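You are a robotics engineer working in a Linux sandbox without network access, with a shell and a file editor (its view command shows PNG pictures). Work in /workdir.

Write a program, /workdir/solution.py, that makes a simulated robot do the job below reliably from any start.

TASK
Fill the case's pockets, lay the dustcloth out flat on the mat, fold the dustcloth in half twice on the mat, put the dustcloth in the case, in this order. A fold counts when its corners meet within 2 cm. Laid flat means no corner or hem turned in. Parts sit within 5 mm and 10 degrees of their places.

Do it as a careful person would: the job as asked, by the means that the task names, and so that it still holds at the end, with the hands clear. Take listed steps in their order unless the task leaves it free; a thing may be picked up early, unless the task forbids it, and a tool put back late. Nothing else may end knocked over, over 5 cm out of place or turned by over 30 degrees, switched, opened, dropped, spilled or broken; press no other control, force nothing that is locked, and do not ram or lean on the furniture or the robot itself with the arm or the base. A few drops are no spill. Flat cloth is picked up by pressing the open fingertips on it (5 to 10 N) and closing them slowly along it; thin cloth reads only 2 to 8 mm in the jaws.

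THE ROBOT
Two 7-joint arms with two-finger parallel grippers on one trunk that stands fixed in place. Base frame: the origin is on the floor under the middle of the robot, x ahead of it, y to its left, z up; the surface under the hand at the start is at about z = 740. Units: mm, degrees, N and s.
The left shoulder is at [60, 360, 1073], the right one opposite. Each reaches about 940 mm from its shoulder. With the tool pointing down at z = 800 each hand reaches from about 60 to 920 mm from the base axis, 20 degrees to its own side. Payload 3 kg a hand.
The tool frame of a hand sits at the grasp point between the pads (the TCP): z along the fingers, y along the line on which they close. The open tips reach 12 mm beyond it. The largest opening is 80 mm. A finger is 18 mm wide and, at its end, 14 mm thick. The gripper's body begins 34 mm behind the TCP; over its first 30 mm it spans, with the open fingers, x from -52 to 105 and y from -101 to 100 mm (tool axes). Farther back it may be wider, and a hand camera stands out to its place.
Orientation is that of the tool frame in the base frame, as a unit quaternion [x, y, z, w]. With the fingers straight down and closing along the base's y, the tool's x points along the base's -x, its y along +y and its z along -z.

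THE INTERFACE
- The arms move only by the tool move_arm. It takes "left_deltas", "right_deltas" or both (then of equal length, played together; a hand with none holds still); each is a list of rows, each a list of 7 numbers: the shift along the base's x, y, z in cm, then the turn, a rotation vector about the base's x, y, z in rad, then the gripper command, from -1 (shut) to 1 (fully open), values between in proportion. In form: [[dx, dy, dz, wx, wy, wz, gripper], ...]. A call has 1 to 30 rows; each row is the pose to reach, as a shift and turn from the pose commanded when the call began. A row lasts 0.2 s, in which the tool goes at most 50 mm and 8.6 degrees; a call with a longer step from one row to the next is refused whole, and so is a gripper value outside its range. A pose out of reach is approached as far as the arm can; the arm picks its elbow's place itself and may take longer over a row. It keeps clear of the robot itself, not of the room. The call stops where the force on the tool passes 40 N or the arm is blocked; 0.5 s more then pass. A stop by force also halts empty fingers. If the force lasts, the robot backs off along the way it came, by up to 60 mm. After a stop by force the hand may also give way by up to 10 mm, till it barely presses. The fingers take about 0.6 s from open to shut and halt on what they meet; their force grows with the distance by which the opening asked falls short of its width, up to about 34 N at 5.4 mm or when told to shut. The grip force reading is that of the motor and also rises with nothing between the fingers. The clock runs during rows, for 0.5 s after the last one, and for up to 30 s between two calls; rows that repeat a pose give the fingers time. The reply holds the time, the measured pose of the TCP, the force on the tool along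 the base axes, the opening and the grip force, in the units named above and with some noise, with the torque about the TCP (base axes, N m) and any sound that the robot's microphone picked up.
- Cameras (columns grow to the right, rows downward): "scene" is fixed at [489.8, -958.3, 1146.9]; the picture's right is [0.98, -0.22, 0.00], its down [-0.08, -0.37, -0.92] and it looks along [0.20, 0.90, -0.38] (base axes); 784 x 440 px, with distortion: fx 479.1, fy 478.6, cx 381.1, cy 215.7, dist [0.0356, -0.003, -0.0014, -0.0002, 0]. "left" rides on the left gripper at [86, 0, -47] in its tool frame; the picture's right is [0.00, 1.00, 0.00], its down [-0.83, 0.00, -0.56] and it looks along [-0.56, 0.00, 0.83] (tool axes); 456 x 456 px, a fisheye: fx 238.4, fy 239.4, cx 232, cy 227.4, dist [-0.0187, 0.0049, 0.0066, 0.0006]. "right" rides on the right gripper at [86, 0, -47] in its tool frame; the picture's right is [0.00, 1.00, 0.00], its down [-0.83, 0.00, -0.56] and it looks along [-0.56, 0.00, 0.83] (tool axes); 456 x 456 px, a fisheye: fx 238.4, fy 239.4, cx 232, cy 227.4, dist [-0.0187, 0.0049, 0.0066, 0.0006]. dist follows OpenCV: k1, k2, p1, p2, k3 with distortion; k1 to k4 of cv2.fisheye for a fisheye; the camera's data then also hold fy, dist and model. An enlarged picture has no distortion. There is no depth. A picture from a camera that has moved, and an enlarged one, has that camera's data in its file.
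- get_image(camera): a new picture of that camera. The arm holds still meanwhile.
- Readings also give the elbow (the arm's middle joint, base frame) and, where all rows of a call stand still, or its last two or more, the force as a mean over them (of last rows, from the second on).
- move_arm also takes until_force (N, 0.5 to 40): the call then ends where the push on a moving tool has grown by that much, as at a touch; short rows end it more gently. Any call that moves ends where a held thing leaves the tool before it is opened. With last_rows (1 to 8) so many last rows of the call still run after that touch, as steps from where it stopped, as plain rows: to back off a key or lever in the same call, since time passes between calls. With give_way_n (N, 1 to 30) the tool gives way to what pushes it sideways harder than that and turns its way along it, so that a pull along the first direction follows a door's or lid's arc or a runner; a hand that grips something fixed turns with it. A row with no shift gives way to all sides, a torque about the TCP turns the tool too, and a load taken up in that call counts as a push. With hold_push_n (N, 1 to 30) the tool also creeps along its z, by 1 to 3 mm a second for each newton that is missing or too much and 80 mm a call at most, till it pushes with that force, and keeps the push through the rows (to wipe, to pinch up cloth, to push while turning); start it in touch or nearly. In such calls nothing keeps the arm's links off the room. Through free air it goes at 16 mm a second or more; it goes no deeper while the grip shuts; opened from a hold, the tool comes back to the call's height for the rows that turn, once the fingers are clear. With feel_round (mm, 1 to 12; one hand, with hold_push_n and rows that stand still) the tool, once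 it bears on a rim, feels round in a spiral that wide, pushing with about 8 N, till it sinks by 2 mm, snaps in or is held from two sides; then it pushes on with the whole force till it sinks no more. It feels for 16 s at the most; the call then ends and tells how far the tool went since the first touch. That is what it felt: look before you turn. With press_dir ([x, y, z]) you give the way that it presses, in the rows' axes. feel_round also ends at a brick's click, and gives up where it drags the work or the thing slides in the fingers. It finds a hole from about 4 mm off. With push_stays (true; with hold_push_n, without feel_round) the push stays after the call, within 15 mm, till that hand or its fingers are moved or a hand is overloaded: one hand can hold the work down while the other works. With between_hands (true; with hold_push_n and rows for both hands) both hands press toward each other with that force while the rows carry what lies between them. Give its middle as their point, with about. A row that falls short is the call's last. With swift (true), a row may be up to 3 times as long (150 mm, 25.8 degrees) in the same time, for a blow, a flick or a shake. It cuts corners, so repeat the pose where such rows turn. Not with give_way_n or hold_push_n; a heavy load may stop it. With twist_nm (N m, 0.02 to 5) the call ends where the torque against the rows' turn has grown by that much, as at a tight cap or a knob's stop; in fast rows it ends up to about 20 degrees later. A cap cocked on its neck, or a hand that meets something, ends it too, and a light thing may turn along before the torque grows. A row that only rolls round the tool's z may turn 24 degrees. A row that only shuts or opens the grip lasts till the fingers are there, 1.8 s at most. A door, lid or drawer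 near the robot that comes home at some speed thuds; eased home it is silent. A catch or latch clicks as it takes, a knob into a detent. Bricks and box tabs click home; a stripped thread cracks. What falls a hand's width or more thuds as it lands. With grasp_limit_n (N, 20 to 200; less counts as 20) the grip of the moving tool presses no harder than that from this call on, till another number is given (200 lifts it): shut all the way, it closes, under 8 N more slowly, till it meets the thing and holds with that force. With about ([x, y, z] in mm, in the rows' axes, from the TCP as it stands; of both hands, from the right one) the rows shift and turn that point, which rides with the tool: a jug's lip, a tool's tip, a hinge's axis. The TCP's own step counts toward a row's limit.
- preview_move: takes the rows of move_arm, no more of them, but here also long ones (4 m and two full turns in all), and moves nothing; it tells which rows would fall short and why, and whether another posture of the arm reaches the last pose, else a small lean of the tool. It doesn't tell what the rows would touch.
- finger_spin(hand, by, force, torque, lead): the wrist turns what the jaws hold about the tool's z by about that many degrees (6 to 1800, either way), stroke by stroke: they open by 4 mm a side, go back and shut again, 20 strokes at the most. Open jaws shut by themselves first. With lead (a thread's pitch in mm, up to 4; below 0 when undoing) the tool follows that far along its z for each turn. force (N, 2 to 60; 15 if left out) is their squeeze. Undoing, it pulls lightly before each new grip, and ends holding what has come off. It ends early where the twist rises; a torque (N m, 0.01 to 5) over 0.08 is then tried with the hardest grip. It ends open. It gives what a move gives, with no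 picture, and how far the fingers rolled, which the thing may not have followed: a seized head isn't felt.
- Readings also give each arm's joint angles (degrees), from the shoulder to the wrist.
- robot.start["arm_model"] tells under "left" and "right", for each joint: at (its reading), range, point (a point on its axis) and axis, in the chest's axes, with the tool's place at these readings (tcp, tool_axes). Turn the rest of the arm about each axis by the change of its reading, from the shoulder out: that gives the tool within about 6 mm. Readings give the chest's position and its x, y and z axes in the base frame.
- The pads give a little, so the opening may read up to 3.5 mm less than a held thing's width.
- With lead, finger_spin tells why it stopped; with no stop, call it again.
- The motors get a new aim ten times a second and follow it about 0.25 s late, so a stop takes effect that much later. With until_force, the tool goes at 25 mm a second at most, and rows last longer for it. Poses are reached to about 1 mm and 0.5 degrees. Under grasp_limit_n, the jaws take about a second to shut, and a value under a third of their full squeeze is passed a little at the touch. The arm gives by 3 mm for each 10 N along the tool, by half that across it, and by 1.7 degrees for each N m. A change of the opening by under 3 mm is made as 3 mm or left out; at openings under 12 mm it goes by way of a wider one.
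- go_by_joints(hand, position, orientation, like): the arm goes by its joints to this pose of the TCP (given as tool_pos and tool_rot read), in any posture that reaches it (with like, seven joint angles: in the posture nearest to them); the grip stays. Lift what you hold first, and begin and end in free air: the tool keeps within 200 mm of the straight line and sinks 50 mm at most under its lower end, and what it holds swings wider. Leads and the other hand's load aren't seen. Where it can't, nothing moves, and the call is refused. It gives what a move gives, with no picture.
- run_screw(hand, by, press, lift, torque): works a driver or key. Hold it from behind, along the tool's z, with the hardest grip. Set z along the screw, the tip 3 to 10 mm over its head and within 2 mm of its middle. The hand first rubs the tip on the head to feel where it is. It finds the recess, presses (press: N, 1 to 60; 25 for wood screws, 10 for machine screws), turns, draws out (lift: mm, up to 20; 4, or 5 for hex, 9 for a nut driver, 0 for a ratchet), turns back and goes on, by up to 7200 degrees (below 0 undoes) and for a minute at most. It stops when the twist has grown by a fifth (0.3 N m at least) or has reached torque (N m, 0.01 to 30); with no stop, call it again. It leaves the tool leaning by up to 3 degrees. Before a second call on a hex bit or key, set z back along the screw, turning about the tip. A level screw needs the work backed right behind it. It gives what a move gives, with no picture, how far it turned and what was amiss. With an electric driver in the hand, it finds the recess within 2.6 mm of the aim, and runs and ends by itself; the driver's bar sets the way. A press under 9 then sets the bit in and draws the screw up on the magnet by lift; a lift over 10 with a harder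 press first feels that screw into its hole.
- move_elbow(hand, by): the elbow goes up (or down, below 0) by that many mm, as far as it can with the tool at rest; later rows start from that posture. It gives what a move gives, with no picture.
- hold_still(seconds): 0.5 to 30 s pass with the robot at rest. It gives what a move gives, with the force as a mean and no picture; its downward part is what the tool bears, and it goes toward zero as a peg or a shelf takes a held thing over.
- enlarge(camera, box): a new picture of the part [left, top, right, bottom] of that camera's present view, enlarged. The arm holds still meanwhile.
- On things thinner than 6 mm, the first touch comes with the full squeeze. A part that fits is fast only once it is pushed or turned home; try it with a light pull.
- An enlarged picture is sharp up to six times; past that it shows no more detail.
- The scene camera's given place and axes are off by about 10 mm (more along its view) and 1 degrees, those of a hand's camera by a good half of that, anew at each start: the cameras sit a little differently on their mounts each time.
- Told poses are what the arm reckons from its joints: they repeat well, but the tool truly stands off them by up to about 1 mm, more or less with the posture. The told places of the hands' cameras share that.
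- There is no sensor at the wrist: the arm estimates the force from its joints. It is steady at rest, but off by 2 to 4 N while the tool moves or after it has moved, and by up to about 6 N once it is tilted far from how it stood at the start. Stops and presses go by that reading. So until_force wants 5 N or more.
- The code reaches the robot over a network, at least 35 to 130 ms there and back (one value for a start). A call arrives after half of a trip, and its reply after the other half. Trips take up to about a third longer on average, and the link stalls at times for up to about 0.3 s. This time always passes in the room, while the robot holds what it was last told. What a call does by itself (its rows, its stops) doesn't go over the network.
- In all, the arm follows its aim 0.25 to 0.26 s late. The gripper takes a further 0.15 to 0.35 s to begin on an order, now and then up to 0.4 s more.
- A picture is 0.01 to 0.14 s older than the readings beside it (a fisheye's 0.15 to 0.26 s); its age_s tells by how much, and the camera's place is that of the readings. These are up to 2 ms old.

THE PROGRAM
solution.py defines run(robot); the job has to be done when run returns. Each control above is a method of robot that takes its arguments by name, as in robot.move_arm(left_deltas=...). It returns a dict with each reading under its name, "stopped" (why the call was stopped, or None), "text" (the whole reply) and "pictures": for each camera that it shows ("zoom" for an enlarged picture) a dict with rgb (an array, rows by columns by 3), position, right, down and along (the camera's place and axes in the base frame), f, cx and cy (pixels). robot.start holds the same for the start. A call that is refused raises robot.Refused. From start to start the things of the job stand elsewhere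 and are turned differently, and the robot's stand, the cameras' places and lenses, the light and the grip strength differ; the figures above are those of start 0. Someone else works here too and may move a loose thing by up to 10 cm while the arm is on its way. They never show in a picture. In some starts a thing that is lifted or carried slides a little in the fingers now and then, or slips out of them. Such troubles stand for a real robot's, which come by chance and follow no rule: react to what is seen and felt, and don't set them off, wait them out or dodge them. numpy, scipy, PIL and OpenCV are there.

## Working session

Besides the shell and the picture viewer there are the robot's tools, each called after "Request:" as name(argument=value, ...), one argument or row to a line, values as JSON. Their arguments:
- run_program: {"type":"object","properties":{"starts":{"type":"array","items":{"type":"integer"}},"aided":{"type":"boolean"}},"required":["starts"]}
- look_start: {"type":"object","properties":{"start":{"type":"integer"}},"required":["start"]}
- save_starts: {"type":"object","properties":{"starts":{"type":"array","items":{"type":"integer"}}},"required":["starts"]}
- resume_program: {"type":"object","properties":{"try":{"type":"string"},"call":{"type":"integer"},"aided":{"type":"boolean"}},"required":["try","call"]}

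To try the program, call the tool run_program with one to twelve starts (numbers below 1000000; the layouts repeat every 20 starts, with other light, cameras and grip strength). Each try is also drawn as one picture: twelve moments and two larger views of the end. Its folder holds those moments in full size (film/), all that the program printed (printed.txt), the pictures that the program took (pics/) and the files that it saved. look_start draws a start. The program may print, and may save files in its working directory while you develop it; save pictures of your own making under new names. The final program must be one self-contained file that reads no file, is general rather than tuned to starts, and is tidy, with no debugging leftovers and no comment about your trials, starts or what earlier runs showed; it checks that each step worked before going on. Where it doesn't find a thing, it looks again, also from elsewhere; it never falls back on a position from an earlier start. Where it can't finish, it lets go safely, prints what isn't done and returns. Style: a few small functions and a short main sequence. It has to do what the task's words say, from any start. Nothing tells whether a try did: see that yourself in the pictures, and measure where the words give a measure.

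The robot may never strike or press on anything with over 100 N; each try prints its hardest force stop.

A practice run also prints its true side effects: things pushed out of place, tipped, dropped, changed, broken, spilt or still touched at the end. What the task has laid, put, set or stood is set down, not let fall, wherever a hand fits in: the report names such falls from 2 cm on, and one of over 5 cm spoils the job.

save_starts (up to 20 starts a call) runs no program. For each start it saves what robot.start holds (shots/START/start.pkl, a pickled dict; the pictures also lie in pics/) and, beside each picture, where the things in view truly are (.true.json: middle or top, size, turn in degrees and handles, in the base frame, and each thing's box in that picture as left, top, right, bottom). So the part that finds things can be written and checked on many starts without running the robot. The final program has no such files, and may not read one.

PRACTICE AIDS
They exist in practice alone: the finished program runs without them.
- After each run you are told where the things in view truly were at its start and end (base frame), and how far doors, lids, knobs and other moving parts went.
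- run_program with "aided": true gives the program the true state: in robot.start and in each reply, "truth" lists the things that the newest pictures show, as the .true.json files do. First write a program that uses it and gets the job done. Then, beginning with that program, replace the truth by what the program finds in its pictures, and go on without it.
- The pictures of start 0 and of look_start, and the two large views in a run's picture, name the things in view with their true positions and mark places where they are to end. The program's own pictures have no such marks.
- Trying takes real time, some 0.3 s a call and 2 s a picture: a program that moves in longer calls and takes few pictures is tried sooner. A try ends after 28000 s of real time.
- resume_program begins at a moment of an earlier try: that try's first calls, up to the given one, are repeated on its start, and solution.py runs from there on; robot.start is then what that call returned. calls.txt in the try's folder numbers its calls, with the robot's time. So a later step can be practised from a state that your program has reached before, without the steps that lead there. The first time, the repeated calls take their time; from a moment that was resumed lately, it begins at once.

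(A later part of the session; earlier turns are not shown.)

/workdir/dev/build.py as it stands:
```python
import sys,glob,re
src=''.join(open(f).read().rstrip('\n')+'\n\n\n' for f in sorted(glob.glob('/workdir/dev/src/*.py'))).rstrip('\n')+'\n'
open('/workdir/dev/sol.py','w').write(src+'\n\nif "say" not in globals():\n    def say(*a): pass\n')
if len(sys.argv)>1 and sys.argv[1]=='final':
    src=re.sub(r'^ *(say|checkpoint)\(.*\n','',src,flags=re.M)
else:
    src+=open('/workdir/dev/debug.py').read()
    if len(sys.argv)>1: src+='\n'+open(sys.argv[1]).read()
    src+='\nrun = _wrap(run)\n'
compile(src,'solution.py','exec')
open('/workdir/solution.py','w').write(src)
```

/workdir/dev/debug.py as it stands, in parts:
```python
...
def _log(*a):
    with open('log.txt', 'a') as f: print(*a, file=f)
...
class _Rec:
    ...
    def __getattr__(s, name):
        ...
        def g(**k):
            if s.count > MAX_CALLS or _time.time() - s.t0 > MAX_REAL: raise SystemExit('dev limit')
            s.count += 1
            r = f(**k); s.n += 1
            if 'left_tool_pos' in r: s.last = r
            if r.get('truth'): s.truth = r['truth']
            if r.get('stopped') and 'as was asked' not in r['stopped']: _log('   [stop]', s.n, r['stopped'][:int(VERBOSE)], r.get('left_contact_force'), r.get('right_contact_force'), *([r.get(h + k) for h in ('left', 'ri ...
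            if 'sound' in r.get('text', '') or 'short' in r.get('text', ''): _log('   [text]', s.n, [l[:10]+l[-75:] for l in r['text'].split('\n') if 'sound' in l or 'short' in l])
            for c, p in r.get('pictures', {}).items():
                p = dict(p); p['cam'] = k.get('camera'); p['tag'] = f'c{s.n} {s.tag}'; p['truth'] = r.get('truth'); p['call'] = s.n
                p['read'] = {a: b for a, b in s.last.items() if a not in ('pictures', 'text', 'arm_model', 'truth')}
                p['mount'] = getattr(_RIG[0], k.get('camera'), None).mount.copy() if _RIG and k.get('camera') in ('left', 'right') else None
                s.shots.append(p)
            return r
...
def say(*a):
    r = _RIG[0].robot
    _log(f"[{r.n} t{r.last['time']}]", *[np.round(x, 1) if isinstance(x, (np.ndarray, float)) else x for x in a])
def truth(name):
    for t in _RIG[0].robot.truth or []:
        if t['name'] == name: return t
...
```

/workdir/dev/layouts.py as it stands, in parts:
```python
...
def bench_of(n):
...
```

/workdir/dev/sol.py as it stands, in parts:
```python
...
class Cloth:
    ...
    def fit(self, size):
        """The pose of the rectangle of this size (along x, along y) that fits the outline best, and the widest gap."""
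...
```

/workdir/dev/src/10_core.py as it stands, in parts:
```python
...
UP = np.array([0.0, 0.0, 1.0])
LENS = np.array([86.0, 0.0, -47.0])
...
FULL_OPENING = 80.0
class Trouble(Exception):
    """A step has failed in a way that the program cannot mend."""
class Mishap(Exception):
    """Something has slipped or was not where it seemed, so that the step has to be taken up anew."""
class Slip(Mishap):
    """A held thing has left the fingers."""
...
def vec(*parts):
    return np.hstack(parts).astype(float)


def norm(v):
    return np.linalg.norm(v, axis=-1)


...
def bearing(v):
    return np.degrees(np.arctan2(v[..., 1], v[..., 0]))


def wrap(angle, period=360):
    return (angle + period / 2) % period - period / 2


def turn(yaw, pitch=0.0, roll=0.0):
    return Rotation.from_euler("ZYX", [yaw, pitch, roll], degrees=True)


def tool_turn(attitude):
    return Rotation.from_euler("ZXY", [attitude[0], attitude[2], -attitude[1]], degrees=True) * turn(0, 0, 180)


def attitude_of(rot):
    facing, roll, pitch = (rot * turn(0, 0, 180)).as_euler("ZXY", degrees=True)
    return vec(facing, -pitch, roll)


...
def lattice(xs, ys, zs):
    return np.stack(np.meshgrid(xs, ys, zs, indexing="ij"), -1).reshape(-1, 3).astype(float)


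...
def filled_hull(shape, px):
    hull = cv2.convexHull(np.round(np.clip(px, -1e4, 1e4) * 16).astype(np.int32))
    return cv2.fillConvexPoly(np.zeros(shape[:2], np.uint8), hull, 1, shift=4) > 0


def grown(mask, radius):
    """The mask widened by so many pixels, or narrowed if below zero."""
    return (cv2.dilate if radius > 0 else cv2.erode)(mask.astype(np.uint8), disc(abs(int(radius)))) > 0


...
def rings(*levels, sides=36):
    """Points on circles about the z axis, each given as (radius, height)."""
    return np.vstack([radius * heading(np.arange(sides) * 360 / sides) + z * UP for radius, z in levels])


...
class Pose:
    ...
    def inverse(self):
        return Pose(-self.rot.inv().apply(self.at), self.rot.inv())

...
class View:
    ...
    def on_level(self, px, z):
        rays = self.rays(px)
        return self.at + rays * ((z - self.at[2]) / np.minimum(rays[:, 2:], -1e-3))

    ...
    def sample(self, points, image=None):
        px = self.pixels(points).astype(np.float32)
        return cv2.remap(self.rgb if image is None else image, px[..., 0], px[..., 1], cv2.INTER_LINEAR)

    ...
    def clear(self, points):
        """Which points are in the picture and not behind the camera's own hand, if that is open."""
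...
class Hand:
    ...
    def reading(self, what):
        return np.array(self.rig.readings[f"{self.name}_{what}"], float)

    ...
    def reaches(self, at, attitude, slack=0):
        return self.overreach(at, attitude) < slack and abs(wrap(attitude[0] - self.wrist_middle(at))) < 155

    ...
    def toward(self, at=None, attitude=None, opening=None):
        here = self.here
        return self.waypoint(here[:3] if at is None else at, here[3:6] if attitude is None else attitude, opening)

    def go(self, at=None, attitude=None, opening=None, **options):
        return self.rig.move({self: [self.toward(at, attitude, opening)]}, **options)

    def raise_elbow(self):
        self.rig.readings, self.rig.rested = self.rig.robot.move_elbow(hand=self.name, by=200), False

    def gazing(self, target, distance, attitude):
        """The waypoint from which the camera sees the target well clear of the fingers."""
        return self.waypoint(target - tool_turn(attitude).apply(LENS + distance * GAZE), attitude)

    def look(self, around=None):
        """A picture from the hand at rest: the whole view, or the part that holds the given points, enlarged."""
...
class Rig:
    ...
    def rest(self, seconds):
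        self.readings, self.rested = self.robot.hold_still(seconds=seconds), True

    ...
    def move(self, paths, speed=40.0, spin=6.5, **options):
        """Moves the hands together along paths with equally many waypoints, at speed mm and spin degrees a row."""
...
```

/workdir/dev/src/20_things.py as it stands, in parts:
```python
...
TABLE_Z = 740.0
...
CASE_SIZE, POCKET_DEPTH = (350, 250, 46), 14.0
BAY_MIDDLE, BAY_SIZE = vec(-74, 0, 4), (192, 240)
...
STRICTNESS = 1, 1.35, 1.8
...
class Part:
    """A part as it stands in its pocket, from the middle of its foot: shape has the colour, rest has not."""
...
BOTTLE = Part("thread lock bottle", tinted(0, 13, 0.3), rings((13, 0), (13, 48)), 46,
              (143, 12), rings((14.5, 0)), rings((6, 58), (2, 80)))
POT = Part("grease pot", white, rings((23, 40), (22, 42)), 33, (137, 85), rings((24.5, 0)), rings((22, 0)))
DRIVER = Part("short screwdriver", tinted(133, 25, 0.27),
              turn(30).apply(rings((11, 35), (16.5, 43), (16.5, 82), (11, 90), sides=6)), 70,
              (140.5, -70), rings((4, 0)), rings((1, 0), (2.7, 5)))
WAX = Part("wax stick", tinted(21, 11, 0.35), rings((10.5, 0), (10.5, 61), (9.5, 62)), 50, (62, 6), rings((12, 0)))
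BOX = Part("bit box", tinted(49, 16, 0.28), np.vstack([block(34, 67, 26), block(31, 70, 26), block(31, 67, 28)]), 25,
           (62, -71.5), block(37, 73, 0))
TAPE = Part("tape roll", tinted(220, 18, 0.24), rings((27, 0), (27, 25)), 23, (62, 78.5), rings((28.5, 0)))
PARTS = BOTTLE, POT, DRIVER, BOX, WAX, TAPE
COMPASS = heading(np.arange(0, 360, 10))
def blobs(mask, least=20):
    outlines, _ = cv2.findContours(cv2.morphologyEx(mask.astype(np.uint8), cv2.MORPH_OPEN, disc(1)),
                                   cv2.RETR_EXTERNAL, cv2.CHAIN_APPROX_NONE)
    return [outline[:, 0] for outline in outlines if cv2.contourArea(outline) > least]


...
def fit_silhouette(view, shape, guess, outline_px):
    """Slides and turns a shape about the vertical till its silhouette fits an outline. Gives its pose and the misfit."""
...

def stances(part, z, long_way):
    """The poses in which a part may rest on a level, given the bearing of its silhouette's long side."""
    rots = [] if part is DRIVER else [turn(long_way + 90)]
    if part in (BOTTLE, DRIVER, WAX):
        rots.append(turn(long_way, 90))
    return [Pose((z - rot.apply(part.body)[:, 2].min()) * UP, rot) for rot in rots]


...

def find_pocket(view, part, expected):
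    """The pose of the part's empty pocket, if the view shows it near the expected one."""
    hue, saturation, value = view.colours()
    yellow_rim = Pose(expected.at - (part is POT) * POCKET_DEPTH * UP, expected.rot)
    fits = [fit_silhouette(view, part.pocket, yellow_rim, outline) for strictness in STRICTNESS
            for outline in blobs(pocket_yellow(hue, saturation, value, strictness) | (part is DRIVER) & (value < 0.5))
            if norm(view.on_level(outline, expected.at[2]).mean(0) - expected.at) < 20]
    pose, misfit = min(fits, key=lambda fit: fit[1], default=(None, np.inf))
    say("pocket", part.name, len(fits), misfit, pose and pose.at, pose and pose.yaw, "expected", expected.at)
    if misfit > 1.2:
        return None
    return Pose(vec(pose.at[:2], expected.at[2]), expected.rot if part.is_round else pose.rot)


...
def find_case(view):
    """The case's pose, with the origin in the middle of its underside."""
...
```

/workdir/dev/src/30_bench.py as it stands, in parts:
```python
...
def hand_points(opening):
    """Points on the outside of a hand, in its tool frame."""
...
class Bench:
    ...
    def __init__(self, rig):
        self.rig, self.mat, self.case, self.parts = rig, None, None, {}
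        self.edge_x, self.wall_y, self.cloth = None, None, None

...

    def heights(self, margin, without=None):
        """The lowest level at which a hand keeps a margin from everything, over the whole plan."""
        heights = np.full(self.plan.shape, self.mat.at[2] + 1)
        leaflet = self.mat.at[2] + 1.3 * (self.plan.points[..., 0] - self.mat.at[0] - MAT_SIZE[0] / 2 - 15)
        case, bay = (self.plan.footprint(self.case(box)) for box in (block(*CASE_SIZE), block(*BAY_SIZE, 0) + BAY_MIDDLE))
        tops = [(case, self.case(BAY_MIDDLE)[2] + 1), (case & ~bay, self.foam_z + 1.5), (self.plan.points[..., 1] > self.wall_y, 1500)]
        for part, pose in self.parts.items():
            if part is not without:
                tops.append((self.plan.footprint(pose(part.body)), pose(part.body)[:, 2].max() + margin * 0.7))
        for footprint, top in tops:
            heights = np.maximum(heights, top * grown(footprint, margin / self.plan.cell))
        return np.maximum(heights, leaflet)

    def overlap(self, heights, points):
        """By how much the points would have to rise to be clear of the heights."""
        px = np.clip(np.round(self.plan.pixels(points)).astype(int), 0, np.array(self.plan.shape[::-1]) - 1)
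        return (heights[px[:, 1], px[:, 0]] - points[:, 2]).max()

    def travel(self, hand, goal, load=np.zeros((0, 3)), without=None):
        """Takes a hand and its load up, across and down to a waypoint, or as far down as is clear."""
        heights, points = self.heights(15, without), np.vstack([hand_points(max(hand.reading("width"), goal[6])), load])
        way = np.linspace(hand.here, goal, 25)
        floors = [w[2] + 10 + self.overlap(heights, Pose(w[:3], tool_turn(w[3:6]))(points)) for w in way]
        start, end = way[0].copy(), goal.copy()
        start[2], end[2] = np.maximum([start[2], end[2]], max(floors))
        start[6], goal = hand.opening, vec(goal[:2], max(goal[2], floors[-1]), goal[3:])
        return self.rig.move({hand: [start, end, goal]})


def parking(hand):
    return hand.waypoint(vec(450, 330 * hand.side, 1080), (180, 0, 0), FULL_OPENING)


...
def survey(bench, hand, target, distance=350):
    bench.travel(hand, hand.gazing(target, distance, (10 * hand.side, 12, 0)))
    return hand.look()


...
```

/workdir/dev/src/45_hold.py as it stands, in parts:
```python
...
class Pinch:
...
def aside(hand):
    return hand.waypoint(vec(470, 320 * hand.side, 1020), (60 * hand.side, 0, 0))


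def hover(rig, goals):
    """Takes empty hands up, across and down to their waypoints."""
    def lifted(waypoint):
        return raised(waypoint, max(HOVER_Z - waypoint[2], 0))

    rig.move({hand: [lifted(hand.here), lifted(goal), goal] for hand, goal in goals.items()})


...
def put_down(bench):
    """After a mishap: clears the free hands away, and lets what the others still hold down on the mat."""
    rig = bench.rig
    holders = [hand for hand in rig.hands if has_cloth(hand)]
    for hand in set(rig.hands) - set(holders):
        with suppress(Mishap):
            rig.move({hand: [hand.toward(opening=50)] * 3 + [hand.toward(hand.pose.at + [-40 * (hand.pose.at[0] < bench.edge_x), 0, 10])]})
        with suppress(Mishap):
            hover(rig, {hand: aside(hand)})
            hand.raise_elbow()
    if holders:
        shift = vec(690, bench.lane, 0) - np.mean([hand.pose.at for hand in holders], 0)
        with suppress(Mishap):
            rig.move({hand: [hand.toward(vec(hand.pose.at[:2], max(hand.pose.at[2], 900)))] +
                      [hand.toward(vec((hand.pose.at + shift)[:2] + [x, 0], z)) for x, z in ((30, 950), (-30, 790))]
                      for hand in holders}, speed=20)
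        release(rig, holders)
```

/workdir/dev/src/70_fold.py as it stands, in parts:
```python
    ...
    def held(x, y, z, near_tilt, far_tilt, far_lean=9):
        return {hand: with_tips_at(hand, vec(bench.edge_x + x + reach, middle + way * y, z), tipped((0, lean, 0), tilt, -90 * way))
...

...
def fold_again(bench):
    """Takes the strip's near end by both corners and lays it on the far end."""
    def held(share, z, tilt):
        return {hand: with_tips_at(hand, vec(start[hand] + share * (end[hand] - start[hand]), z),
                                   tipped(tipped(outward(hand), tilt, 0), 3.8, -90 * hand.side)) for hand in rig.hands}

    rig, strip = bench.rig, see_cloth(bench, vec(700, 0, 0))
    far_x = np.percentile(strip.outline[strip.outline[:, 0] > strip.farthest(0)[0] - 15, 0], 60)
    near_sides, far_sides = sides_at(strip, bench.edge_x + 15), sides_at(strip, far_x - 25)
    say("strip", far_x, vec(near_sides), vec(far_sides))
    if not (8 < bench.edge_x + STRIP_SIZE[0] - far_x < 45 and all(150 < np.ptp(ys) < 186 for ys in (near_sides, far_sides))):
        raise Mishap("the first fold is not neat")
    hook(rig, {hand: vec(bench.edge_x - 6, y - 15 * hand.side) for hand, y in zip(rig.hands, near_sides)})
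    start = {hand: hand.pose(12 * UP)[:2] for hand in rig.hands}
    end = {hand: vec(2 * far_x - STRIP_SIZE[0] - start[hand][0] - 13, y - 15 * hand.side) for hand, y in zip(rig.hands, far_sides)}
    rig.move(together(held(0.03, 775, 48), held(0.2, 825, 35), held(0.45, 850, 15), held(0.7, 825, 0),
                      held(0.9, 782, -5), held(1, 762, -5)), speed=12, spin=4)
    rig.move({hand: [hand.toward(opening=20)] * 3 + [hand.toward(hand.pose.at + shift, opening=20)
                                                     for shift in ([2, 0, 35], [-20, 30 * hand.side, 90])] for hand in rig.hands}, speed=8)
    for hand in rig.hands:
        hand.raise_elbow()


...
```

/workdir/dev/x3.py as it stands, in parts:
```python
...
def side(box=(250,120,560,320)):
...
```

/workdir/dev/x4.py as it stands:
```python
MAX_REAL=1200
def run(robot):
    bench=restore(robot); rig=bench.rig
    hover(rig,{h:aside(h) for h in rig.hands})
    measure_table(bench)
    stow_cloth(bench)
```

View /tmp/a.png

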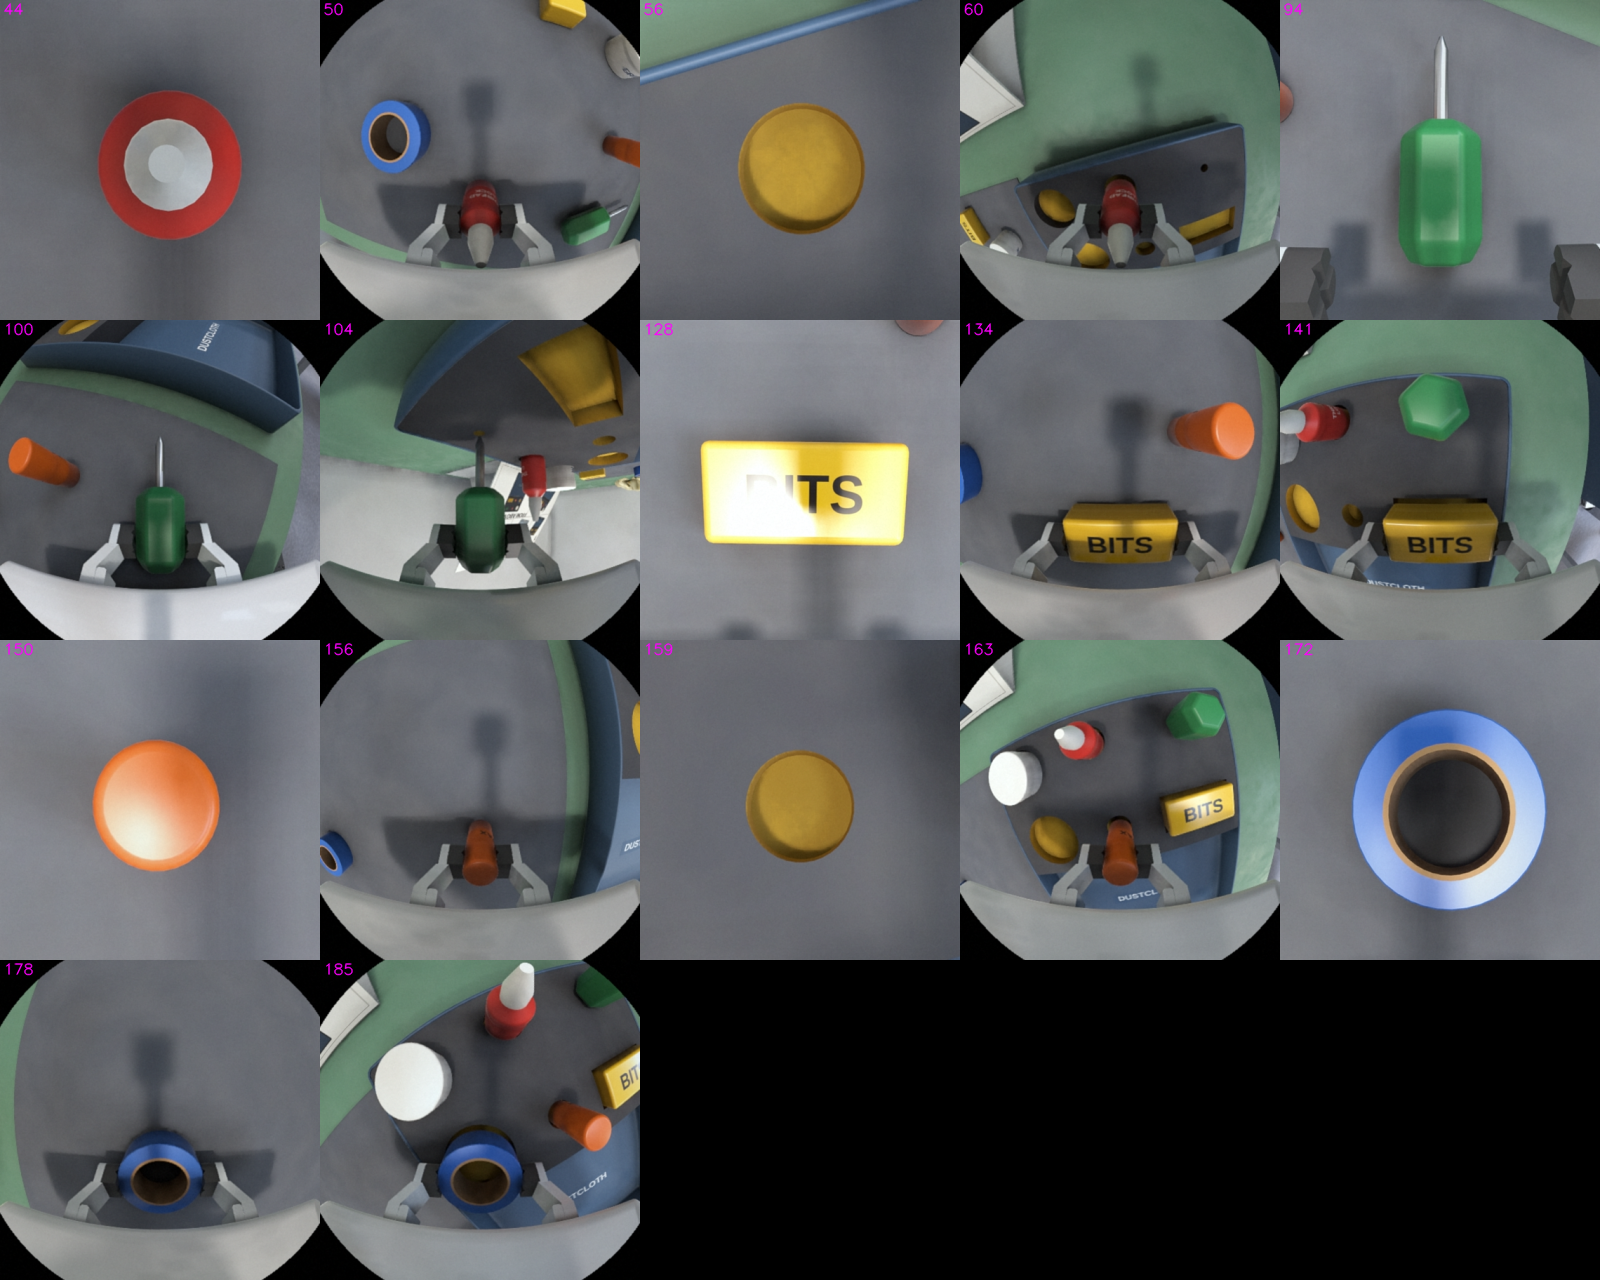

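```bash
cd /workdir; python3 - <<'E'
p='dev/debug.py'; s=open(p).read()
s=s.replace("if 'sound' in r.get('text', '') or 'short' in r.get('text', ''): _log('   [text]', s.n, [l[:10]+l[-75:] for l in r['text'].split('\\n') if 'sound' in l or 'short' in l])",
"odd = [l[:10]+'..'+l[-75:] for l in r.get('text', '').split('\\n') if any(w in l for w in ('sound', 'short', 'leant', 'heard', 'thud'))]\n            if odd and name != 'move_elbow': _log('   [text]', s.n, odd)\n            if 'left_elbow' in r and _RIG and r['left_elbow'][1] > 400: _log('   [elbow]', s.n, r['left_elbow'], r['left_joint angles'])")
open(p,'w').write(s)

p='dev/src/10_core.py'; s=open(p).read()
s=s.replace('''    def raise_elbow(self):
        self.rig.readings, self.rig.rested = self.rig.robot.move_elbow(hand=self.name, by=200), False
''','''    def raise_elbow(self):
        """Brings the elbow back up if it has wandered sideways, toward the wall or the joints' limits."""
        for _ in range(3):
            if abs(self.reading("joint angles")[2]) > 10:
                self.rig.readings, self.rig.rested = self.rig.robot.move_elbow(hand=self.name, by=200), False
                say("elbow", self.name, self.reading("joint angles"))
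''')
open(p,'w').write(s)

p='dev/src/20_things.py'; s=open(p).read()
s=s.replace('''POT = Part("grease pot", white, rings((23, 40), (22, 42)), 33, (137, 85), rings((24.5, 0)), rings((22, 0)))''',
'''POT = Part("grease pot", white, rings((23, 32), (23, 41), (22, 42)), 33, (137, 85), rings((24.5, 0)), rings((21.5, 0)))''')
s=s.replace("sides=6)), 70,","sides=6)), 76,")
s=s.replace("PARTS = BOTTLE, POT, DRIVER, BOX, WAX, TAPE","PARTS = BOTTLE, POT, BOX, WAX, TAPE, DRIVER")
a=s.index("def stances("); b=s.index("def find_pocket(")
s=s[:a]+'''def stances(part, z, long_way, seated):
    """The poses in which a part may rest on a level, given the bearing of its silhouette's long side."""
    rots = [turn(long_way + 90)] if seated or part is not DRIVER else []
    if not seated:
        rots += [turn(long_way + way, 90) for way in {POT: (0, 90, 180, 270), BOX: (), TAPE: ()}.get(part, (0,))]
    return [Pose((z - rot.apply(part.body)[:, 2].min()) * UP, rot) for rot in rots]


def is_upright(pose):
    return pose.rot.apply(UP)[2] > 0.7


def tip_first(view, part, pose):
    """The pose of a lying part, turned end for end if its bright tip shows at the other end."""
    middle, tip = part.shape.mean(0), part.rest.mean(0)
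    other = pose * Pose(2 * middle, turn(0, 0, 180))
    line = np.linspace(0.75 * tip + 0.25 * middle, tip, 12)[None]
    return max(pose, other, key=lambda p: view.sample(p(line)).min(-1).mean())


def is_lettered(view, outline):
    inside = view.rgb[..., 0][grown(filled_hull(view.rgb.shape, outline), -len(outline) / 50)]
    return len(inside) > 0 and np.percentile(inside, 4) < 0.65 * np.median(inside)


def find_part(view, part, floor, near=None, seated=False):
    """The pose of the part that best fits a blob of its colour, or None. floor gives the level under a point."""
    colours, fits = view.colours(), []
    for strictness in STRICTNESS:
        for outline in blobs(part.colour(*colours, strictness)):
            z = floor(view.on_level(outline, TABLE_Z + CASE_SIZE[2] + 10).mean(0))
            middle, sides, angle = cv2.minAreaRect(np.float32(view.on_level(outline, z + 20)[:, :2]))
            may_be_pocket = part is BOX and z > TABLE_Z + 10 and not is_lettered(view, outline)
            if 15 < min(sides) and max(sides) < 130 and (near is None or norm(near[:2] - middle) < 40) and not may_be_pocket:
                for stance in stances(part, z, angle + 90 * (sides[1] > sides[0]), seated):
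                    shape = part.body if part is POT and not is_upright(stance) else part.shape
                    pose, misfit = fit_silhouette(view, shape, stance, outline)
                    fits.append((misfit + 0.5 * (not is_upright(pose) and part is not DRIVER), pose))
    misfit, pose = min(fits, key=lambda fit: fit[0], default=(np.inf, None))
    say("find", part.name, len(fits), misfit, pose and pose.at, pose and pose.yaw, pose and is_upright(pose))
    if misfit > 2.2:
        return None
    return tip_first(view, part, pose) if part in (BOTTLE, DRIVER) and not is_upright(pose) else pose


'''+s[b:]
open(p,'w').write(s)

p='dev/src/30_bench.py'; s=open(p).read()
a=s.index("    def travel("); b=s.index("def parking(")
s=s[:a]+'''    def travel(self, hand, goal, load=np.zeros((0, 3)), without=None):
        """Takes a hand and its load to a waypoint, or as far down to it as is clear, and no higher than need be."""
        hand.raise_elbow()
        heights, points = self.heights(15, without), np.vstack([hand_points(max(hand.reading("width"), goal[6])), load])
        way = np.linspace(hand.here, goal, 25)
        floors = np.array([w[2] + 10 + self.overlap(heights, Pose(w[:3], tool_turn(w[3:6]))(points)) for w in way])
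        arch = np.minimum(np.maximum.accumulate(floors), np.maximum.accumulate(floors[::-1])[::-1])
        way[:, 2] = np.maximum(np.linspace(*np.maximum(way[:, 2], floors)[[0, -1]], 25), maximum_filter1d(arch, 9))
        way[1:, 6] = goal[6]
        self.rig.move({hand: [*way[::4], vec(goal[:2], max(goal[2], floors[-1]), goal[3:])]})


'''+s[b:]
s=s.replace('''    def heights(self, margin, without=None):''','''    def floor(self, point):
        """The level of the mat, the bay's floor or the foam under a point."""
        x, y, _ = self.case.inverse()(point)
        if abs(x) > CASE_SIZE[0] / 2 or abs(y) > CASE_SIZE[1] / 2:
            return self.mat.at[2]
        return self.foam_z if x > BAY_MIDDLE[0] + BAY_SIZE[0] / 2 else self.case(BAY_MIDDLE)[2]

    def heights(self, margin, without=None):''')
open(p,'w').write(s)

p='dev/src/45_hold.py'; s=open(p).read()
s=s.replace('''    rig.move({hand: [lifted(hand.here), lifted(goal), goal] for hand, goal in goals.items()})''','''    for hand in goals:
        hand.raise_elbow()
    rig.move({hand: [lifted(hand.here), lifted(goal), goal] for hand, goal in goals.items()})''')
s=s.replace("vec(470, 320 * hand.side, 1020)","vec(490, 310 * hand.side, 1020)")
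s=s.replace('''            hover(rig, {hand: aside(hand)})
            hand.raise_elbow()
''','''            hover(rig, {hand: aside(hand)})
''')
open(p,'w').write(s)
p='dev/src/70_fold.py'; s=open(p).read()
s=s.replace('''    for hand in rig.hands:
        hand.raise_elbow()
''','')
open(p,'w').write(s)
E
cat > dev/src/40_parts.py <<'E'
# ---------------------------------------------------------------- planning the parts' moves

@dataclass
class Transfer:
    """How a hand takes a part and where it lets go: held is the part's pose in the tool frame."""
    part: Part
    hand: Hand
    held: Pose
    target: Pose = None
    fills: bool = False

    @cached_property
    def width(self):
        return np.ptp(self.held(self.part.body)[:, 1])

    @property
    def holds(self):
        return self.hand.opening == 0 and self.width - 8 < self.hand.reading("width") < self.width + 3

    def opening(self, play):
        return min(self.width + play, FULL_OPENING)

    def waypoint(self, pose, rise=0.0):
        tool = pose * self.held.inverse()
        return self.hand.waypoint(tool.at + rise * UP, attitude_of(tool.rot))


def grips(part, pose):
    at = pose(part.grip_height * UP)
    if is_upright(pose):
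        facings, leans = pose.yaw + np.arange(0, 360, 15 if part.is_round else 90), (20, 30, 10, 0, 40)
    else:
        at[2] = max(at[2] + 3, pose(part.body)[:, 2].min() + 20)
        facings, leans = bearing(pose.rot.apply(-UP)) + np.array([0, 180]), (50, 25, 0)
    return [Pose(at, tool_turn((facing, lean, 0))) for lean in leans for facing in facings]


def seat_depth(part):
    return 35 if part is DRIVER else POCKET_DEPTH


def seat(bench, part, yaw=0):
    return bench.pocket(part) * Pose(-seat_depth(part) * UP, turn(yaw))


def plan_transfer(bench, hand, part, pose, targets, may_drop=0.0):
    """The handiest way to take the part to one of the target poses without touching anything else, or None."""
    def strain(tool):
        facing, lean, _ = attitude_of(tool.rot)
        return abs(wrap(facing - bearing(tool.at - hand.shoulder) - 15 * hand.side)) / 3 + abs(lean - 20)

    def possible(tool, opening, slack):
        return hand.reaches(tool.at, attitude_of(tool.rot)) and bench.overlap(heights, tool(hand_points(opening))) <= slack

    for margin, slack in (15, 0), (15, may_drop), (6, may_drop):
        heights = bench.heights(margin, without=part)
        for grip in sorted(grips(part, pose), key=strain):
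            transfer = Transfer(part, hand, grip.inverse() * pose)
            if possible(grip, transfer.opening(22), 0):
                for transfer.target in sorted(targets, key=lambda target: strain(target * transfer.held.inverse())):
                    if possible(transfer.target * transfer.held.inverse(), transfer.opening(12), slack):
                        return transfer
    return None


def plan_filling(bench, part, pose=None):
    step = 5 if part is DRIVER else 15 if part.is_round else 180
    transfer = plan_transfer(bench, bench.rig.right, part, pose or bench.parts[part],
                             [seat(bench, part, yaw) for yaw in range(0, 360, step)], 8)
    if transfer:
        transfer.fills = True
    return transfer


def resting(part, rot, spot):
    body = rot.apply(part.body)
    return Pose(spot - vec(body.mean(0)[:2], body[:, 2].min()), rot)


def plan_shift(bench, part):
    """A move of the part to an open spot on the mat: if possible so that it can go to its pocket from there, or else
    so that it lies better to hand."""
    def crowding(spot):
        nearest = min([norm(other.at - spot) for other in bench.parts.values() if other is not pose], default=140)
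        return norm(spot - bench.mat([-50, -60, 0])) + 4 * max(140 - nearest, 0)

    pose, heights = bench.parts[part], bench.heights(24, without=part)
    turned = [] if is_upright(pose) else [turn(way - bearing(pose.rot.apply(-UP))) * pose.rot for way in (-60, -20, -110)]
    upright = [turn(yaw) for yaw in range(0, 360, 15 if part.is_round else 30)]
    choices = [turned] if part is DRIVER else [upright, turned]
    for rots in choices:
        for spot in sorted(bench.mat(lattice(range(-120, 61, 30), range(-160, 150, 30), [0])), key=crowding)[:12]:
            targets = [resting(part, rot, spot) for rot in rots]
            targets = [target for target in targets if bench.overlap(heights, target(part.body)) < 2]
            if part is BOX:
                targets = [target for target in targets if abs(wrap(target.yaw, 180)) < 35]
            for hand in bench.rig.hands[::-1] if targets else ():
                transfer = plan_transfer(bench, hand, part, pose, targets)
                if transfer:
                    return transfer
    return None


def plan_move(bench, loose):
    """The next move: into a pocket, or else to a better place. The wax stick waits, as it would be in the box's way."""
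    found = [part for part in loose if part in bench.parts]
    due = [part for part in found if part is not WAX or BOX not in found]
    handy = [part for part in due if bench.floor(bench.parts[part].at) < bench.foam_z]
    for part in handy:
        if transfer := plan_filling(bench, part):
            return transfer
    for part in sorted(found, key=lambda part: bench.shifts.count(part)):
        if transfer := plan_shift(bench, part):
            return transfer
    return None


# ---------------------------------------------------------------- filling the pockets

def over(hand, point, attitude):
    """The waypoint that has the camera straight above a point."""
    attitude = attitude[0], max(attitude[1], 10), 0
    return hand.waypoint(point + 150 * UP - tool_turn(attitude).apply(LENS), attitude)


def surroundings(points, margin=14):
    return np.vstack([points + margin * way for way in COMPASS[::9]])


def locate_parts(bench, parts):
    """Looks for the parts on the mat, and from further places, the case among them, as long as any is missing."""
    missing, hand = list(parts), bench.rig.right
    spots = [bench.mat([-40, 0, 0]), bench.mat([-110, 130, 0]), bench.case([30, 40, 40]),
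             *bench.mat([[-110, -130, 0], [60, 130, 0], [60, -130, 0]]), bench.case([0, -140, 0])]
    for spot in spots:
        view = survey(bench, hand, spot)
        for part in list(missing):
            pose = find_part(view, part, bench.floor)
            if pose and view.clear(pose(part.body)).all():
                bench.parts[part] = pose
                missing.remove(part)
        if not missing:
            break
    for part in missing:
        bench.parts.pop(part, None)


def locate_pocket(bench, part, attitude, load=np.zeros((0, 3))):
    """Looks straight down into the part's pocket and puts the case's known place right by it."""
    hand, without = bench.rig.right, part if len(load) else None
    for _ in range(3):
        expected = bench.pocket(part)
        bench.travel(hand, over(hand, expected.at, attitude), load, without)
        pocket = find_pocket(hand.look(surroundings(expected(part.pocket), 20)), part, expected)
        if pocket:
            bench.case = pocket * Pose(-vec(part.pocket_at, CASE_SIZE[2]), turn(0))
            if norm(pocket.at - expected.at) < 8:
                return
        else:
            bench.travel(hand, hand.gazing(bench.case.at + [60, 0, 0], 380, attitude), load, without)
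            bench.case = find_case(hand.look()) or bench.case
    raise Mishap(f"the pocket for the {part.name} was not found")


def is_seated(bench, part):
    hand, place = bench.rig.right, seat(bench, part)
    bench.travel(hand, over(hand, bench.pocket(part).at + 20 * UP, (-10, 25)))
    pose = find_part(hand.look(surroundings(place(part.body))), part, lambda _: place.at[2], place.at, seated=True)
    say("seated?", part.name, pose and pose.at - place.at, truth(part.name) and (truth(part.name)["centre"], truth(part.name)["tilt"]))
    if pose and norm(pose.at - place.at) < 4.5:
        bench.parts[part] = pose
        return True
    return False


def look_closely(bench, transfer):
    """Finds the part from straight above. Gives the transfer as planned anew for that pose."""
    part, hand = transfer.part, transfer.hand
    pose = bench.parts[part]
    middle = pose(part.shape.mean(0))
    bench.travel(hand, over(hand, middle, transfer.waypoint(pose)[3:6]))
    seen = find_part(hand.look(surroundings(pose(part.body))), part, bench.floor, middle)
    if seen and norm((seen(part.shape.mean(0)) - middle)[:2]) < 14:
        bench.parts[part] = seen
        anew = plan_filling(bench, part) if transfer.fills else None
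        anew = anew or plan_shift(bench, part)
        if anew and anew.hand is hand:
            return anew
    raise Mishap(f"the {part.name} is not where it seemed")


def take(bench, transfer):
    hand, part, pose = transfer.hand, transfer.part, bench.parts[transfer.part]
    grip = transfer.waypoint(pose)
    say("take", part.name, pose.at, truth(part.name) and truth(part.name)["centre"], grip)
    bench.travel(hand, vec(grip[:6], transfer.opening(22)))
    if not (hand.go(grip[:3], grip[3:6], until_force=12) and hand.go(grip[:3], grip[3:6])):
        raise Mishap(f"the fingers met something at the {part.name}")
    bench.rig.play({hand: [hand.toward(opening=0)] * 3})
    transfer.held = hand.pose.inverse() * pose
    transfer.held.at[1] -= transfer.held(part.shape.mean(0))[1]
    say("gripped", hand.reading("width"), transfer.width, hand.pose.at - grip[:3], hand.reading("contact_force"))
    if not transfer.holds:
        raise Slip(f"the {part.name} is not in the hand")


def let_go(hand, opening):
    hand.rig.move({hand: [hand.toward(opening=opening)] * 3 + [hand.toward(hand.pose.at + 45 * UP, opening=opening)]}, speed=20)


def set_down(bench, transfer, target):
    hand, part, goal = transfer.hand, transfer.part, transfer.waypoint(target, -1)
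    bench.travel(hand, goal, transfer.held(part.body), without=part)
    hand.go(goal[:3], goal[3:6], until_force=6)
    let_go(hand, transfer.opening(12))
    bench.parts[part] = target


def insert(bench, transfer):
    """Lowers the held part into its pocket, feeling for it if it meets the rim, and lets go."""
    def depth():
        return bench.foam_z - (hand.pose * transfer.held).at[2]

    hand, part, rig = transfer.hand, transfer.part, bench.rig
    yaw, load = transfer.target.yaw - bench.case.yaw, transfer.held(part.body)
    if part is not DRIVER:
        locate_pocket(bench, part, transfer.waypoint(transfer.target)[3:6], load)
    place = seat(bench, part, yaw)
    above, goal = transfer.waypoint(place, seat_depth(part) + 5), transfer.waypoint(place)
    hull = (place * transfer.held.inverse())(hand_points(transfer.opening(12)))
    goal[2] += max(bench.overlap(bench.heights(6, part), hull), 0)
    bench.travel(hand, above, load, without=part)
    rig.move({hand: [above] * 2}, speed=10)
    if not transfer.holds:
        raise Slip(f"the {part.name} is not in the hand")
    hand.go(above[:3], above[3:6])
    hand.go(goal[:3], goal[3:6], until_force=8)
    say("insert", part.name, "depth", depth(), "aimed", seat_depth(part) - (goal[2] - transfer.waypoint(place)[2]), hand.pose.at - goal[:3], hand.reading("contact_force"), goal)
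    if depth() < 3.5:
        rig.play({hand: [hand.toward()] * 2}, hold_push_n=8, feel_round=5, press_dir=[0, 0, -1])
        hand.go(vec(hand.pose.at[:2], goal[2]), until_force=8)
        say("felt", hand.pose.at - goal[:3], depth())
    if depth() < 3.5:
        raise Mishap(f"the {part.name} would not go in")
    let_go(hand, transfer.opening(12))
    bench.parts[part] = place


def free_hand(bench, transfer):
    """After a mishap: stands a part that is still held back where it was, and lifts the open hand."""
    hand = transfer.hand
    with suppress(Mishap):
        if transfer.holds:
            set_down(bench, transfer, bench.parts[transfer.part])
            return
    with suppress(Mishap):
        let_go(hand, max(hand.opening, transfer.opening(22)))


def move_part(bench, transfer):
    """Carries a transfer out; whether the part has come to rest in its pocket remains to be seen."""
    rig, part = bench.rig, transfer.part
    say("plan", part.name, transfer.fills, transfer.hand.name, transfer.waypoint(bench.parts[part]), transfer.waypoint(transfer.target))
    try:
        if transfer.fills and part is DRIVER:
            locate_pocket(bench, part, (-10, 25))
        if transfer.hand is rig.left:
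            bench.travel(rig.right, parking(rig.right))
        transfer = look_closely(bench, transfer)
        take(bench, transfer)
        if transfer.fills:
            insert(bench, transfer)
        else:
            bench.shifts.append(part)
            set_down(bench, transfer, transfer.target)
    except Mishap as mishap:
        say("mishap", mishap)
        free_hand(bench, transfer)
    if transfer.hand is rig.left:
        bench.travel(rig.left, parking(rig.left))


def fill_pockets(bench):
    def by_pocket(part):
        return part in bench.parts and norm((bench.parts[part].at - bench.pocket(part).at)[:2]) < 12

    bench.travel(bench.rig.left, parking(bench.rig.left))
    loose = list(PARTS)
    for _ in range(26):
        with suppress(Mishap):
            loose = [part for part in loose if not (by_pocket(part) and is_seated(bench, part))]
            if not loose:
                return
            locate_parts(bench, loose)
            loose = [part for part in loose if not (by_pocket(part) and is_seated(bench, part))]
            transfer = plan_move(bench, loose)
            if transfer:
                move_part(bench, transfer)
    raise Trouble("not in its pocket: " + ", ".join(part.name for part in loose))
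E
sed -i 's/        self.edge_x, self.wall_y, self.cloth = None, None, None/        self.edge_x, self.wall_y, self.cloth, self.shifts = None, None, None, []/' dev/src/30_bench.py
python3 dev/build.py dev/x4.py
cat > dev/simparts.py <<'E'
import sys,time; sys.path.insert(0,'/workdir/dev')
from layouts import *
def play(b,label):
    loose=list(PARTS); out=[]; t0=time.time()
    for k in range(14):
        if not loose: break
        t=plan_move(b,loose)
        if not t: out.append('STUCK'); break
        w0,w1=t.waypoint(b.parts[t.part]),t.waypoint(t.target)
        out.append(f"{t.part.name.split()[-1][:4]}{'' if t.fills else '~'+t.hand.name[0]}({w0[3]:.0f},{w0[4]:.0f}>{w1[3]:.0f},{w1[4]:.0f})")
        b.parts[t.part]=t.target
        if t.fills: loose.remove(t.part)
        else: b.shifts.append(t.part)
    print(label,'OK ' if not loose else 'FAIL',f'{time.time()-t0:.0f}s',' '.join(out),flush=True)
if __name__=='__main__':
    for n in range(int(sys.argv[1]),20,2): play(bench_of(n),n)
E
(timeout 500 python3 dev/simparts.py 0 > /tmp/o0 2>&1 & timeout 500 python3 dev/simparts.py 1 > /tmp/o1 2>&1; wait); sort -n /tmp/o0 /tmp/o1 | cut -c1-220
```

```text
0 OK  3s bott(6,20>-15,20) pot(24,20>-30,20) box(4,30>-90,30) stic(5,20>-30,20) roll(17,20>-30,20) scre(-67,50>-130,-40)
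1 OK  1s bott(6,20>-15,20) pot(4,20>-30,20) box(16,30>-0,30) stic(-6,20>-30,20) roll(23,20>-30,20) scre(-31,50>-130,-40)
2 OK  2s bott(-1,20>-15,20) pot(17,20>-30,20) box(44,20>-90,20) stic(15,20>-30,20) roll(24,20>-30,20) scre(-50,50>-130,-40)
3 OK  3s bott(24,20>-15,20) pot(-3,20>-30,20) box(-17,20>-90,20) stic(0,20>-30,20) roll(10,20>-30,20) scre~l(88,-0>70,-0) scre~r(-110,25>-20,25) scre(-20,50>-130,-40)
4 OK  2s bott(26,20>-15,20) pot(19,20>-30,20) box(6,20>-0,20) stic(14,30>-30,30) roll(2,20>-30,20) scre(-52,50>-130,-40)
5 OK  2s bott(2,20>-15,20) pot(-8,20>-30,20) box(-15,20>-90,20) stic(21,20>-30,20) roll(-49,20>-30,20) scre(-76,50>-130,-40)
6 OK  2s bott(-1,20>-15,20) pot(-3,20>-30,20) box(-4,20>-0,20) stic(5,20>-30,20) roll(27,20>-30,20) scre(-53,50>-130,-40)
7 OK  1s bott(-8,20>-15,20) pot(31,20>-30,20) box(13,20>0,20) stic(-2,20>-30,20) roll(10,30>-30,30) scre(-85,50>-130,-40)
8 OK  3s bott(9,20>-15,20) pot(-16,20>-30,20) box(-13,-0>-90,-0) stic(6,20>-30,20) roll(-2,20>-30,20) scre(-82,50>-130,-40)
9 OK  6s bott(-34,20>-15,20) pot(25,30>-30,30) roll(10,20>-15,20) stic~r(-4,20>0,20) box(-16,20>-90,20) stic(0,20>-30,20) scre~r(-85,-0>-20,-0) scre(-20,50>-130,-40)
10 OK  1s bott(0,20>-15,20) pot(9,20>-30,20) box(-7,20>-90,20) stic(13,20>-30,20) roll(44,20>-30,20) scre~r(-66,25>-20,25) scre(-20,50>-130,-40)
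11 OK  3s pot(-18,20>-0,20) box(19,20>-90,20) roll(23,20>-0,20) bott~l(-7,40>-15,40) bott(45,30>-30,30) stic~l(-3,20>-15,20) stic(45,20>-30,20) scre~r(-82,-0>-20,0) scre(-20,50>-120,-40)
12 OK  2s bott(-33,20>-15,20) pot(24,30>-30,30) box(-59,20>0,20) stic(5,20>-30,20) roll~l(-3,30>-15,30) roll(15,20>-30,20) scre~r(-74,25>-20,25) scre(-20,50>-120,-40)
13 OK  2s bott(-3,20>-15,20) pot(4,20>-30,20) roll(21,20>-15,20) box~l(-27,40>60,40) box(-30,20>-0,20) stic(9,20>-30,20) scre(-54,50>-130,-40)
14 OK  2s bott(-15,20>-15,20) pot(-19,20>-30,20) box(19,20>-0,20) stic(-4,20>-30,20) roll(-17,20>-30,20) scre(-76,50>-130,-40)
15 OK  3s bott(13,30>-15,30) pot(16,20>-30,20) box(-49,20>-0,20) stic(8,20>-30,20) roll(18,20>-30,20) scre(-78,50>-130,-40)
16 OK  2s bott(-233,20>-15,20) pot(4,20>-30,20) box(42,20>0,20) stic(29,20>-30,20) roll(12,20>-30,20) scre(-82,50>-130,-40)
17 OK  4s bott(-33,20>-15,20) pot(14,20>-30,20) roll(4,20>-15,20) stic~r(1,20>-0,20) box(-119,20>0,20) stic(-0,20>-30,20) scre~r(-91,25>-20,25) scre(-20,50>-130,-40)
18 OK  4s bott(24,20>-15,20) pot(2,20>-30,20) roll(1,20>-15,20) stic~r(17,30>15,30) box(-11,20>0,20) stic(15,20>-30,20) scre~r(-96,25>-20,25) scre(-20,50>-130,-40)
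19 OK  2s bott(2,20>-15,20) pot(-2,20>-30,20) box(24,20>-90,20) stic(9,20>-30,20) roll(-29,20>-30,20) scre(-76,50>-130,-40)
```

```bash
cd /workdir; cat > dev/simparts2.py <<'E'
import sys; sys.path.insert(0,'/workdir/dev')
from simparts import *
import simparts
def rnd(seed):
    r=np.random.default_rng(seed); b=bench_of(11 if seed%5==0 else 0); pts=[]
    for p in PARTS[::-1]:
        for _ in range(999):
            c=b.mat([r.uniform(-150,125),r.uniform(-175,170),0])
            if all(norm(c-q)>(85 if i==0 else 62) for i,q in enumerate(pts)): break
        pts.append(c)
        rot=turn(r.uniform(-100,-30)+180,90) if p is DRIVER else turn(r.uniform(0,360))
        if seed%2 and p is (BOTTLE,POT,WAX,DRIVER)[seed//2%4]: rot=turn(r.uniform(0,360),90)
        b.parts[p]=resting(p,rot,c)
    return b
for n in range(int(sys.argv[1]),int(sys.argv[2])): play(rnd(n),n)
E
(timeout 500 python3 dev/simparts2.py 0 24 > /tmp/o0 2>&1 & timeout 500 python3 dev/simparts2.py 24 48 > /tmp/o1 2>&1; wait); sort -n /tmp/o0 /tmp/o1 | sed 's/([^)]*)//g' | cut -c1-200;  grep -h FAIL /tmp/o0 /tmp/o1 | cut -c1-400
```

```text
0 OK  2s bott pot roll box~l box stic scre~l scre
1 OK  4s pot box stic roll bott~r bott scre~l scre
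2 OK  1s bott pot box stic roll scre
3 OK  8s bott roll scre pot~r box~l box stic pot
4 OK  7s bott box stic roll scre pot~l pot
5 OK  3s bott pot roll box~l box stic~l stic scre~l scre~r scre
6 OK  3s bott pot roll box~l box stic scre~r scre
7 OK  3s bott pot box stic roll scre~l scre
8 OK  1s bott pot box stic roll scre~l scre~r scre
9 FAIL 14s pot box roll bott~l stic~l stic bott~r bott~r bott STUCK
10 OK  6s pot roll bott~l bott stic~l box~l scre~l scre box~l box stic
11 FAIL 9s bott box stic roll STUCK
12 FAIL 27s bott pot roll stic~r scre~l stic~r scre~l stic~r scre~l stic~r scre~l stic~r scre~l stic~r
13 FAIL 11s bott pot box roll scre~l scre~r scre STUCK
14 OK  0s bott pot box stic roll scre
15 OK  2s bott pot box stic roll scre~l scre~r scre
16 OK  2s bott pot box roll stic~l stic scre~r scre
17 OK  12s pot box stic roll scre bott~r bott~r bott
18 OK  2s bott pot roll box~r box stic scre~r scre
19 OK  4s bott pot roll box~l box stic scre~l scre~r scre
20 OK  2s bott pot roll box~l box stic scre~r scre
21 FAIL 24s bott pot roll stic~r stic~r stic~r stic~r stic~r stic~r stic~r stic~r stic~r stic~r stic~r
22 OK  2s bott pot box roll stic~l stic scre~r scre
23 OK  3s bott pot box stic roll scre~r scre
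24 OK  1s bott pot box stic roll scre
25 OK  10s pot box roll bott~r stic~l stic scre~r scre bott~r bott
26 OK  4s pot box stic roll bott~l bott scre~r scre
27 FAIL 6s bott box stic roll STUCK
28 OK  3s bott pot box stic roll scre~l scre~r scre
29 OK  3s bott pot box stic roll scre
30 OK  3s bott pot roll stic~r box stic scre~r scre
31 OK  7s bott box stic roll pot~l pot scre~r scre
32 OK  3s bott pot box stic scre roll~l roll
33 OK  12s pot box stic roll scre bott~r bott~r bott
34 OK  3s bott pot box roll stic~l stic scre~r scre
35 FAIL 12s bott scre box~l box stic STUCK
36 OK  2s bott pot box stic roll scre
37 FAIL 8s bott pot box roll scre~l scre STUCK
38 OK  1s bott pot box stic roll scre
39 OK  5s bott box stic roll pot~l pot scre~r scre
40 OK  2s bott pot box stic roll scre~l scre
41 FAIL 5s pot box stic roll bott~l bott STUCK
42 OK  6s bott box stic roll scre pot~l pot
43 OK  1s bott pot box stic roll scre~r scre
44 OK  1s pot box stic bott roll scre
45 FAIL 12s bott pot box roll~l roll scre~l scre~r scre STUCK
46 FAIL 2s bott pot box stic roll STUCK
47 FAIL 2s bott pot box stic roll STUCK
9 FAIL 14s pot(24,20>-15,20) box(23,20>0,20) roll(-0,30>-15,30) bott~l(133,-0>70,-0) stic~l(-5,20>-15,20) stic(15,20>-30,20) bott~r(-110,25>-20,25) bott~r(-20,50>-30,-40) bott(-0,20>-30,20) STUCK
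11 FAIL 9s bott(4,20>-15,20) box(9,20>-90,20) stic(13,40>-45,40) roll(4,20>-30,20) STUCK
12 FAIL 27s bott(8,20>-15,20) pot(4,20>-30,20) roll(8,20>-15,20) stic~r(-7,20>-0,20) scre~l(93,-0>120,-0) stic~r(-0,20>-0,20) scre~l(120,-0>120,-0) stic~r(-0,20>-0,20) scre~l(120,-0>120,-0) stic~r(-0,20>-0,20) scre~l(120,-0>120,-0) stic~r(-0,20>-0,20) scre~l(120,-0>120,-0) stic~r(-0,20>-0,20)
13 FAIL 11s bott(14,20>-15,20) pot(12,20>-30,20) box(30,20>0,20) roll(-4,20>-15,20) scre~l(137,0>70,-0) scre~r(-110,-0>-20,-0) scre(-20,50>-130,-40) STUCK
21 FAIL 24s bott(9,20>-15,20) pot(7,20>-30,20) roll(23,20>-15,20) stic~r(-117,25>-240,25) stic~r(-60,50>-30,-40) stic~r(-0,20>-0,20) stic~r(-0,20>-0,20) stic~r(-0,20>-0,20) stic~r(-0,20>-0,20) stic~r(-0,20>-0,20) stic~r(-0,20>-0,20) stic~r(-0,20>-0,20) stic~r(-0,20>-0,20) stic~r(-0,20>-0,20)
27 FAIL 6s bott(-8,20>-15,20) box(-38,20>-0,20) stic(1,20>-30,20) roll(14,20>-30,20) STUCK
35 FAIL 12s bott(-18,20>-15,20) scre(-35,50>-120,-40) box~l(-31,20>60,20) box(-30,20>-0,20) stic(22,30>-30,30) STUCK
37 FAIL 8s bott(21,20>-15,20) pot(-39,20>-30,20) box(-15,20>-90,20) roll(-3,20>-15,20) scre~l(265,25>-20,25) scre(-20,50>-130,-40) STUCK
41 FAIL 5s pot(4,20>-15,20) box(-33,20>-90,20) stic(34,20>-30,20) roll(37,20>-30,20) bott~l(262,50>75,-40) bott(-0,20>-30,20) STUCK
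45 FAIL 12s bott(8,20>-15,20) pot(31,30>-30,30) box(-70,20>-90,20) roll~l(4,20>-15,20) roll(15,20>-0,20) scre~l(133,-0>70,-0) scre~r(-110,-0>-20,-0) scre(-20,50>-120,-40) STUCK
46 FAIL 2s bott(3,20>-15,20) pot(5,20>-30,20) box(8,20>-90,20) stic(17,20>-30,20) roll(16,30>-15,30) STUCK
47 FAIL 2s bott(2,20>-15,20) pot(22,20>-30,20) box(22,20>-90,20) stic(5,20>-30,20) roll(12,20>-30,20) STUCK
```

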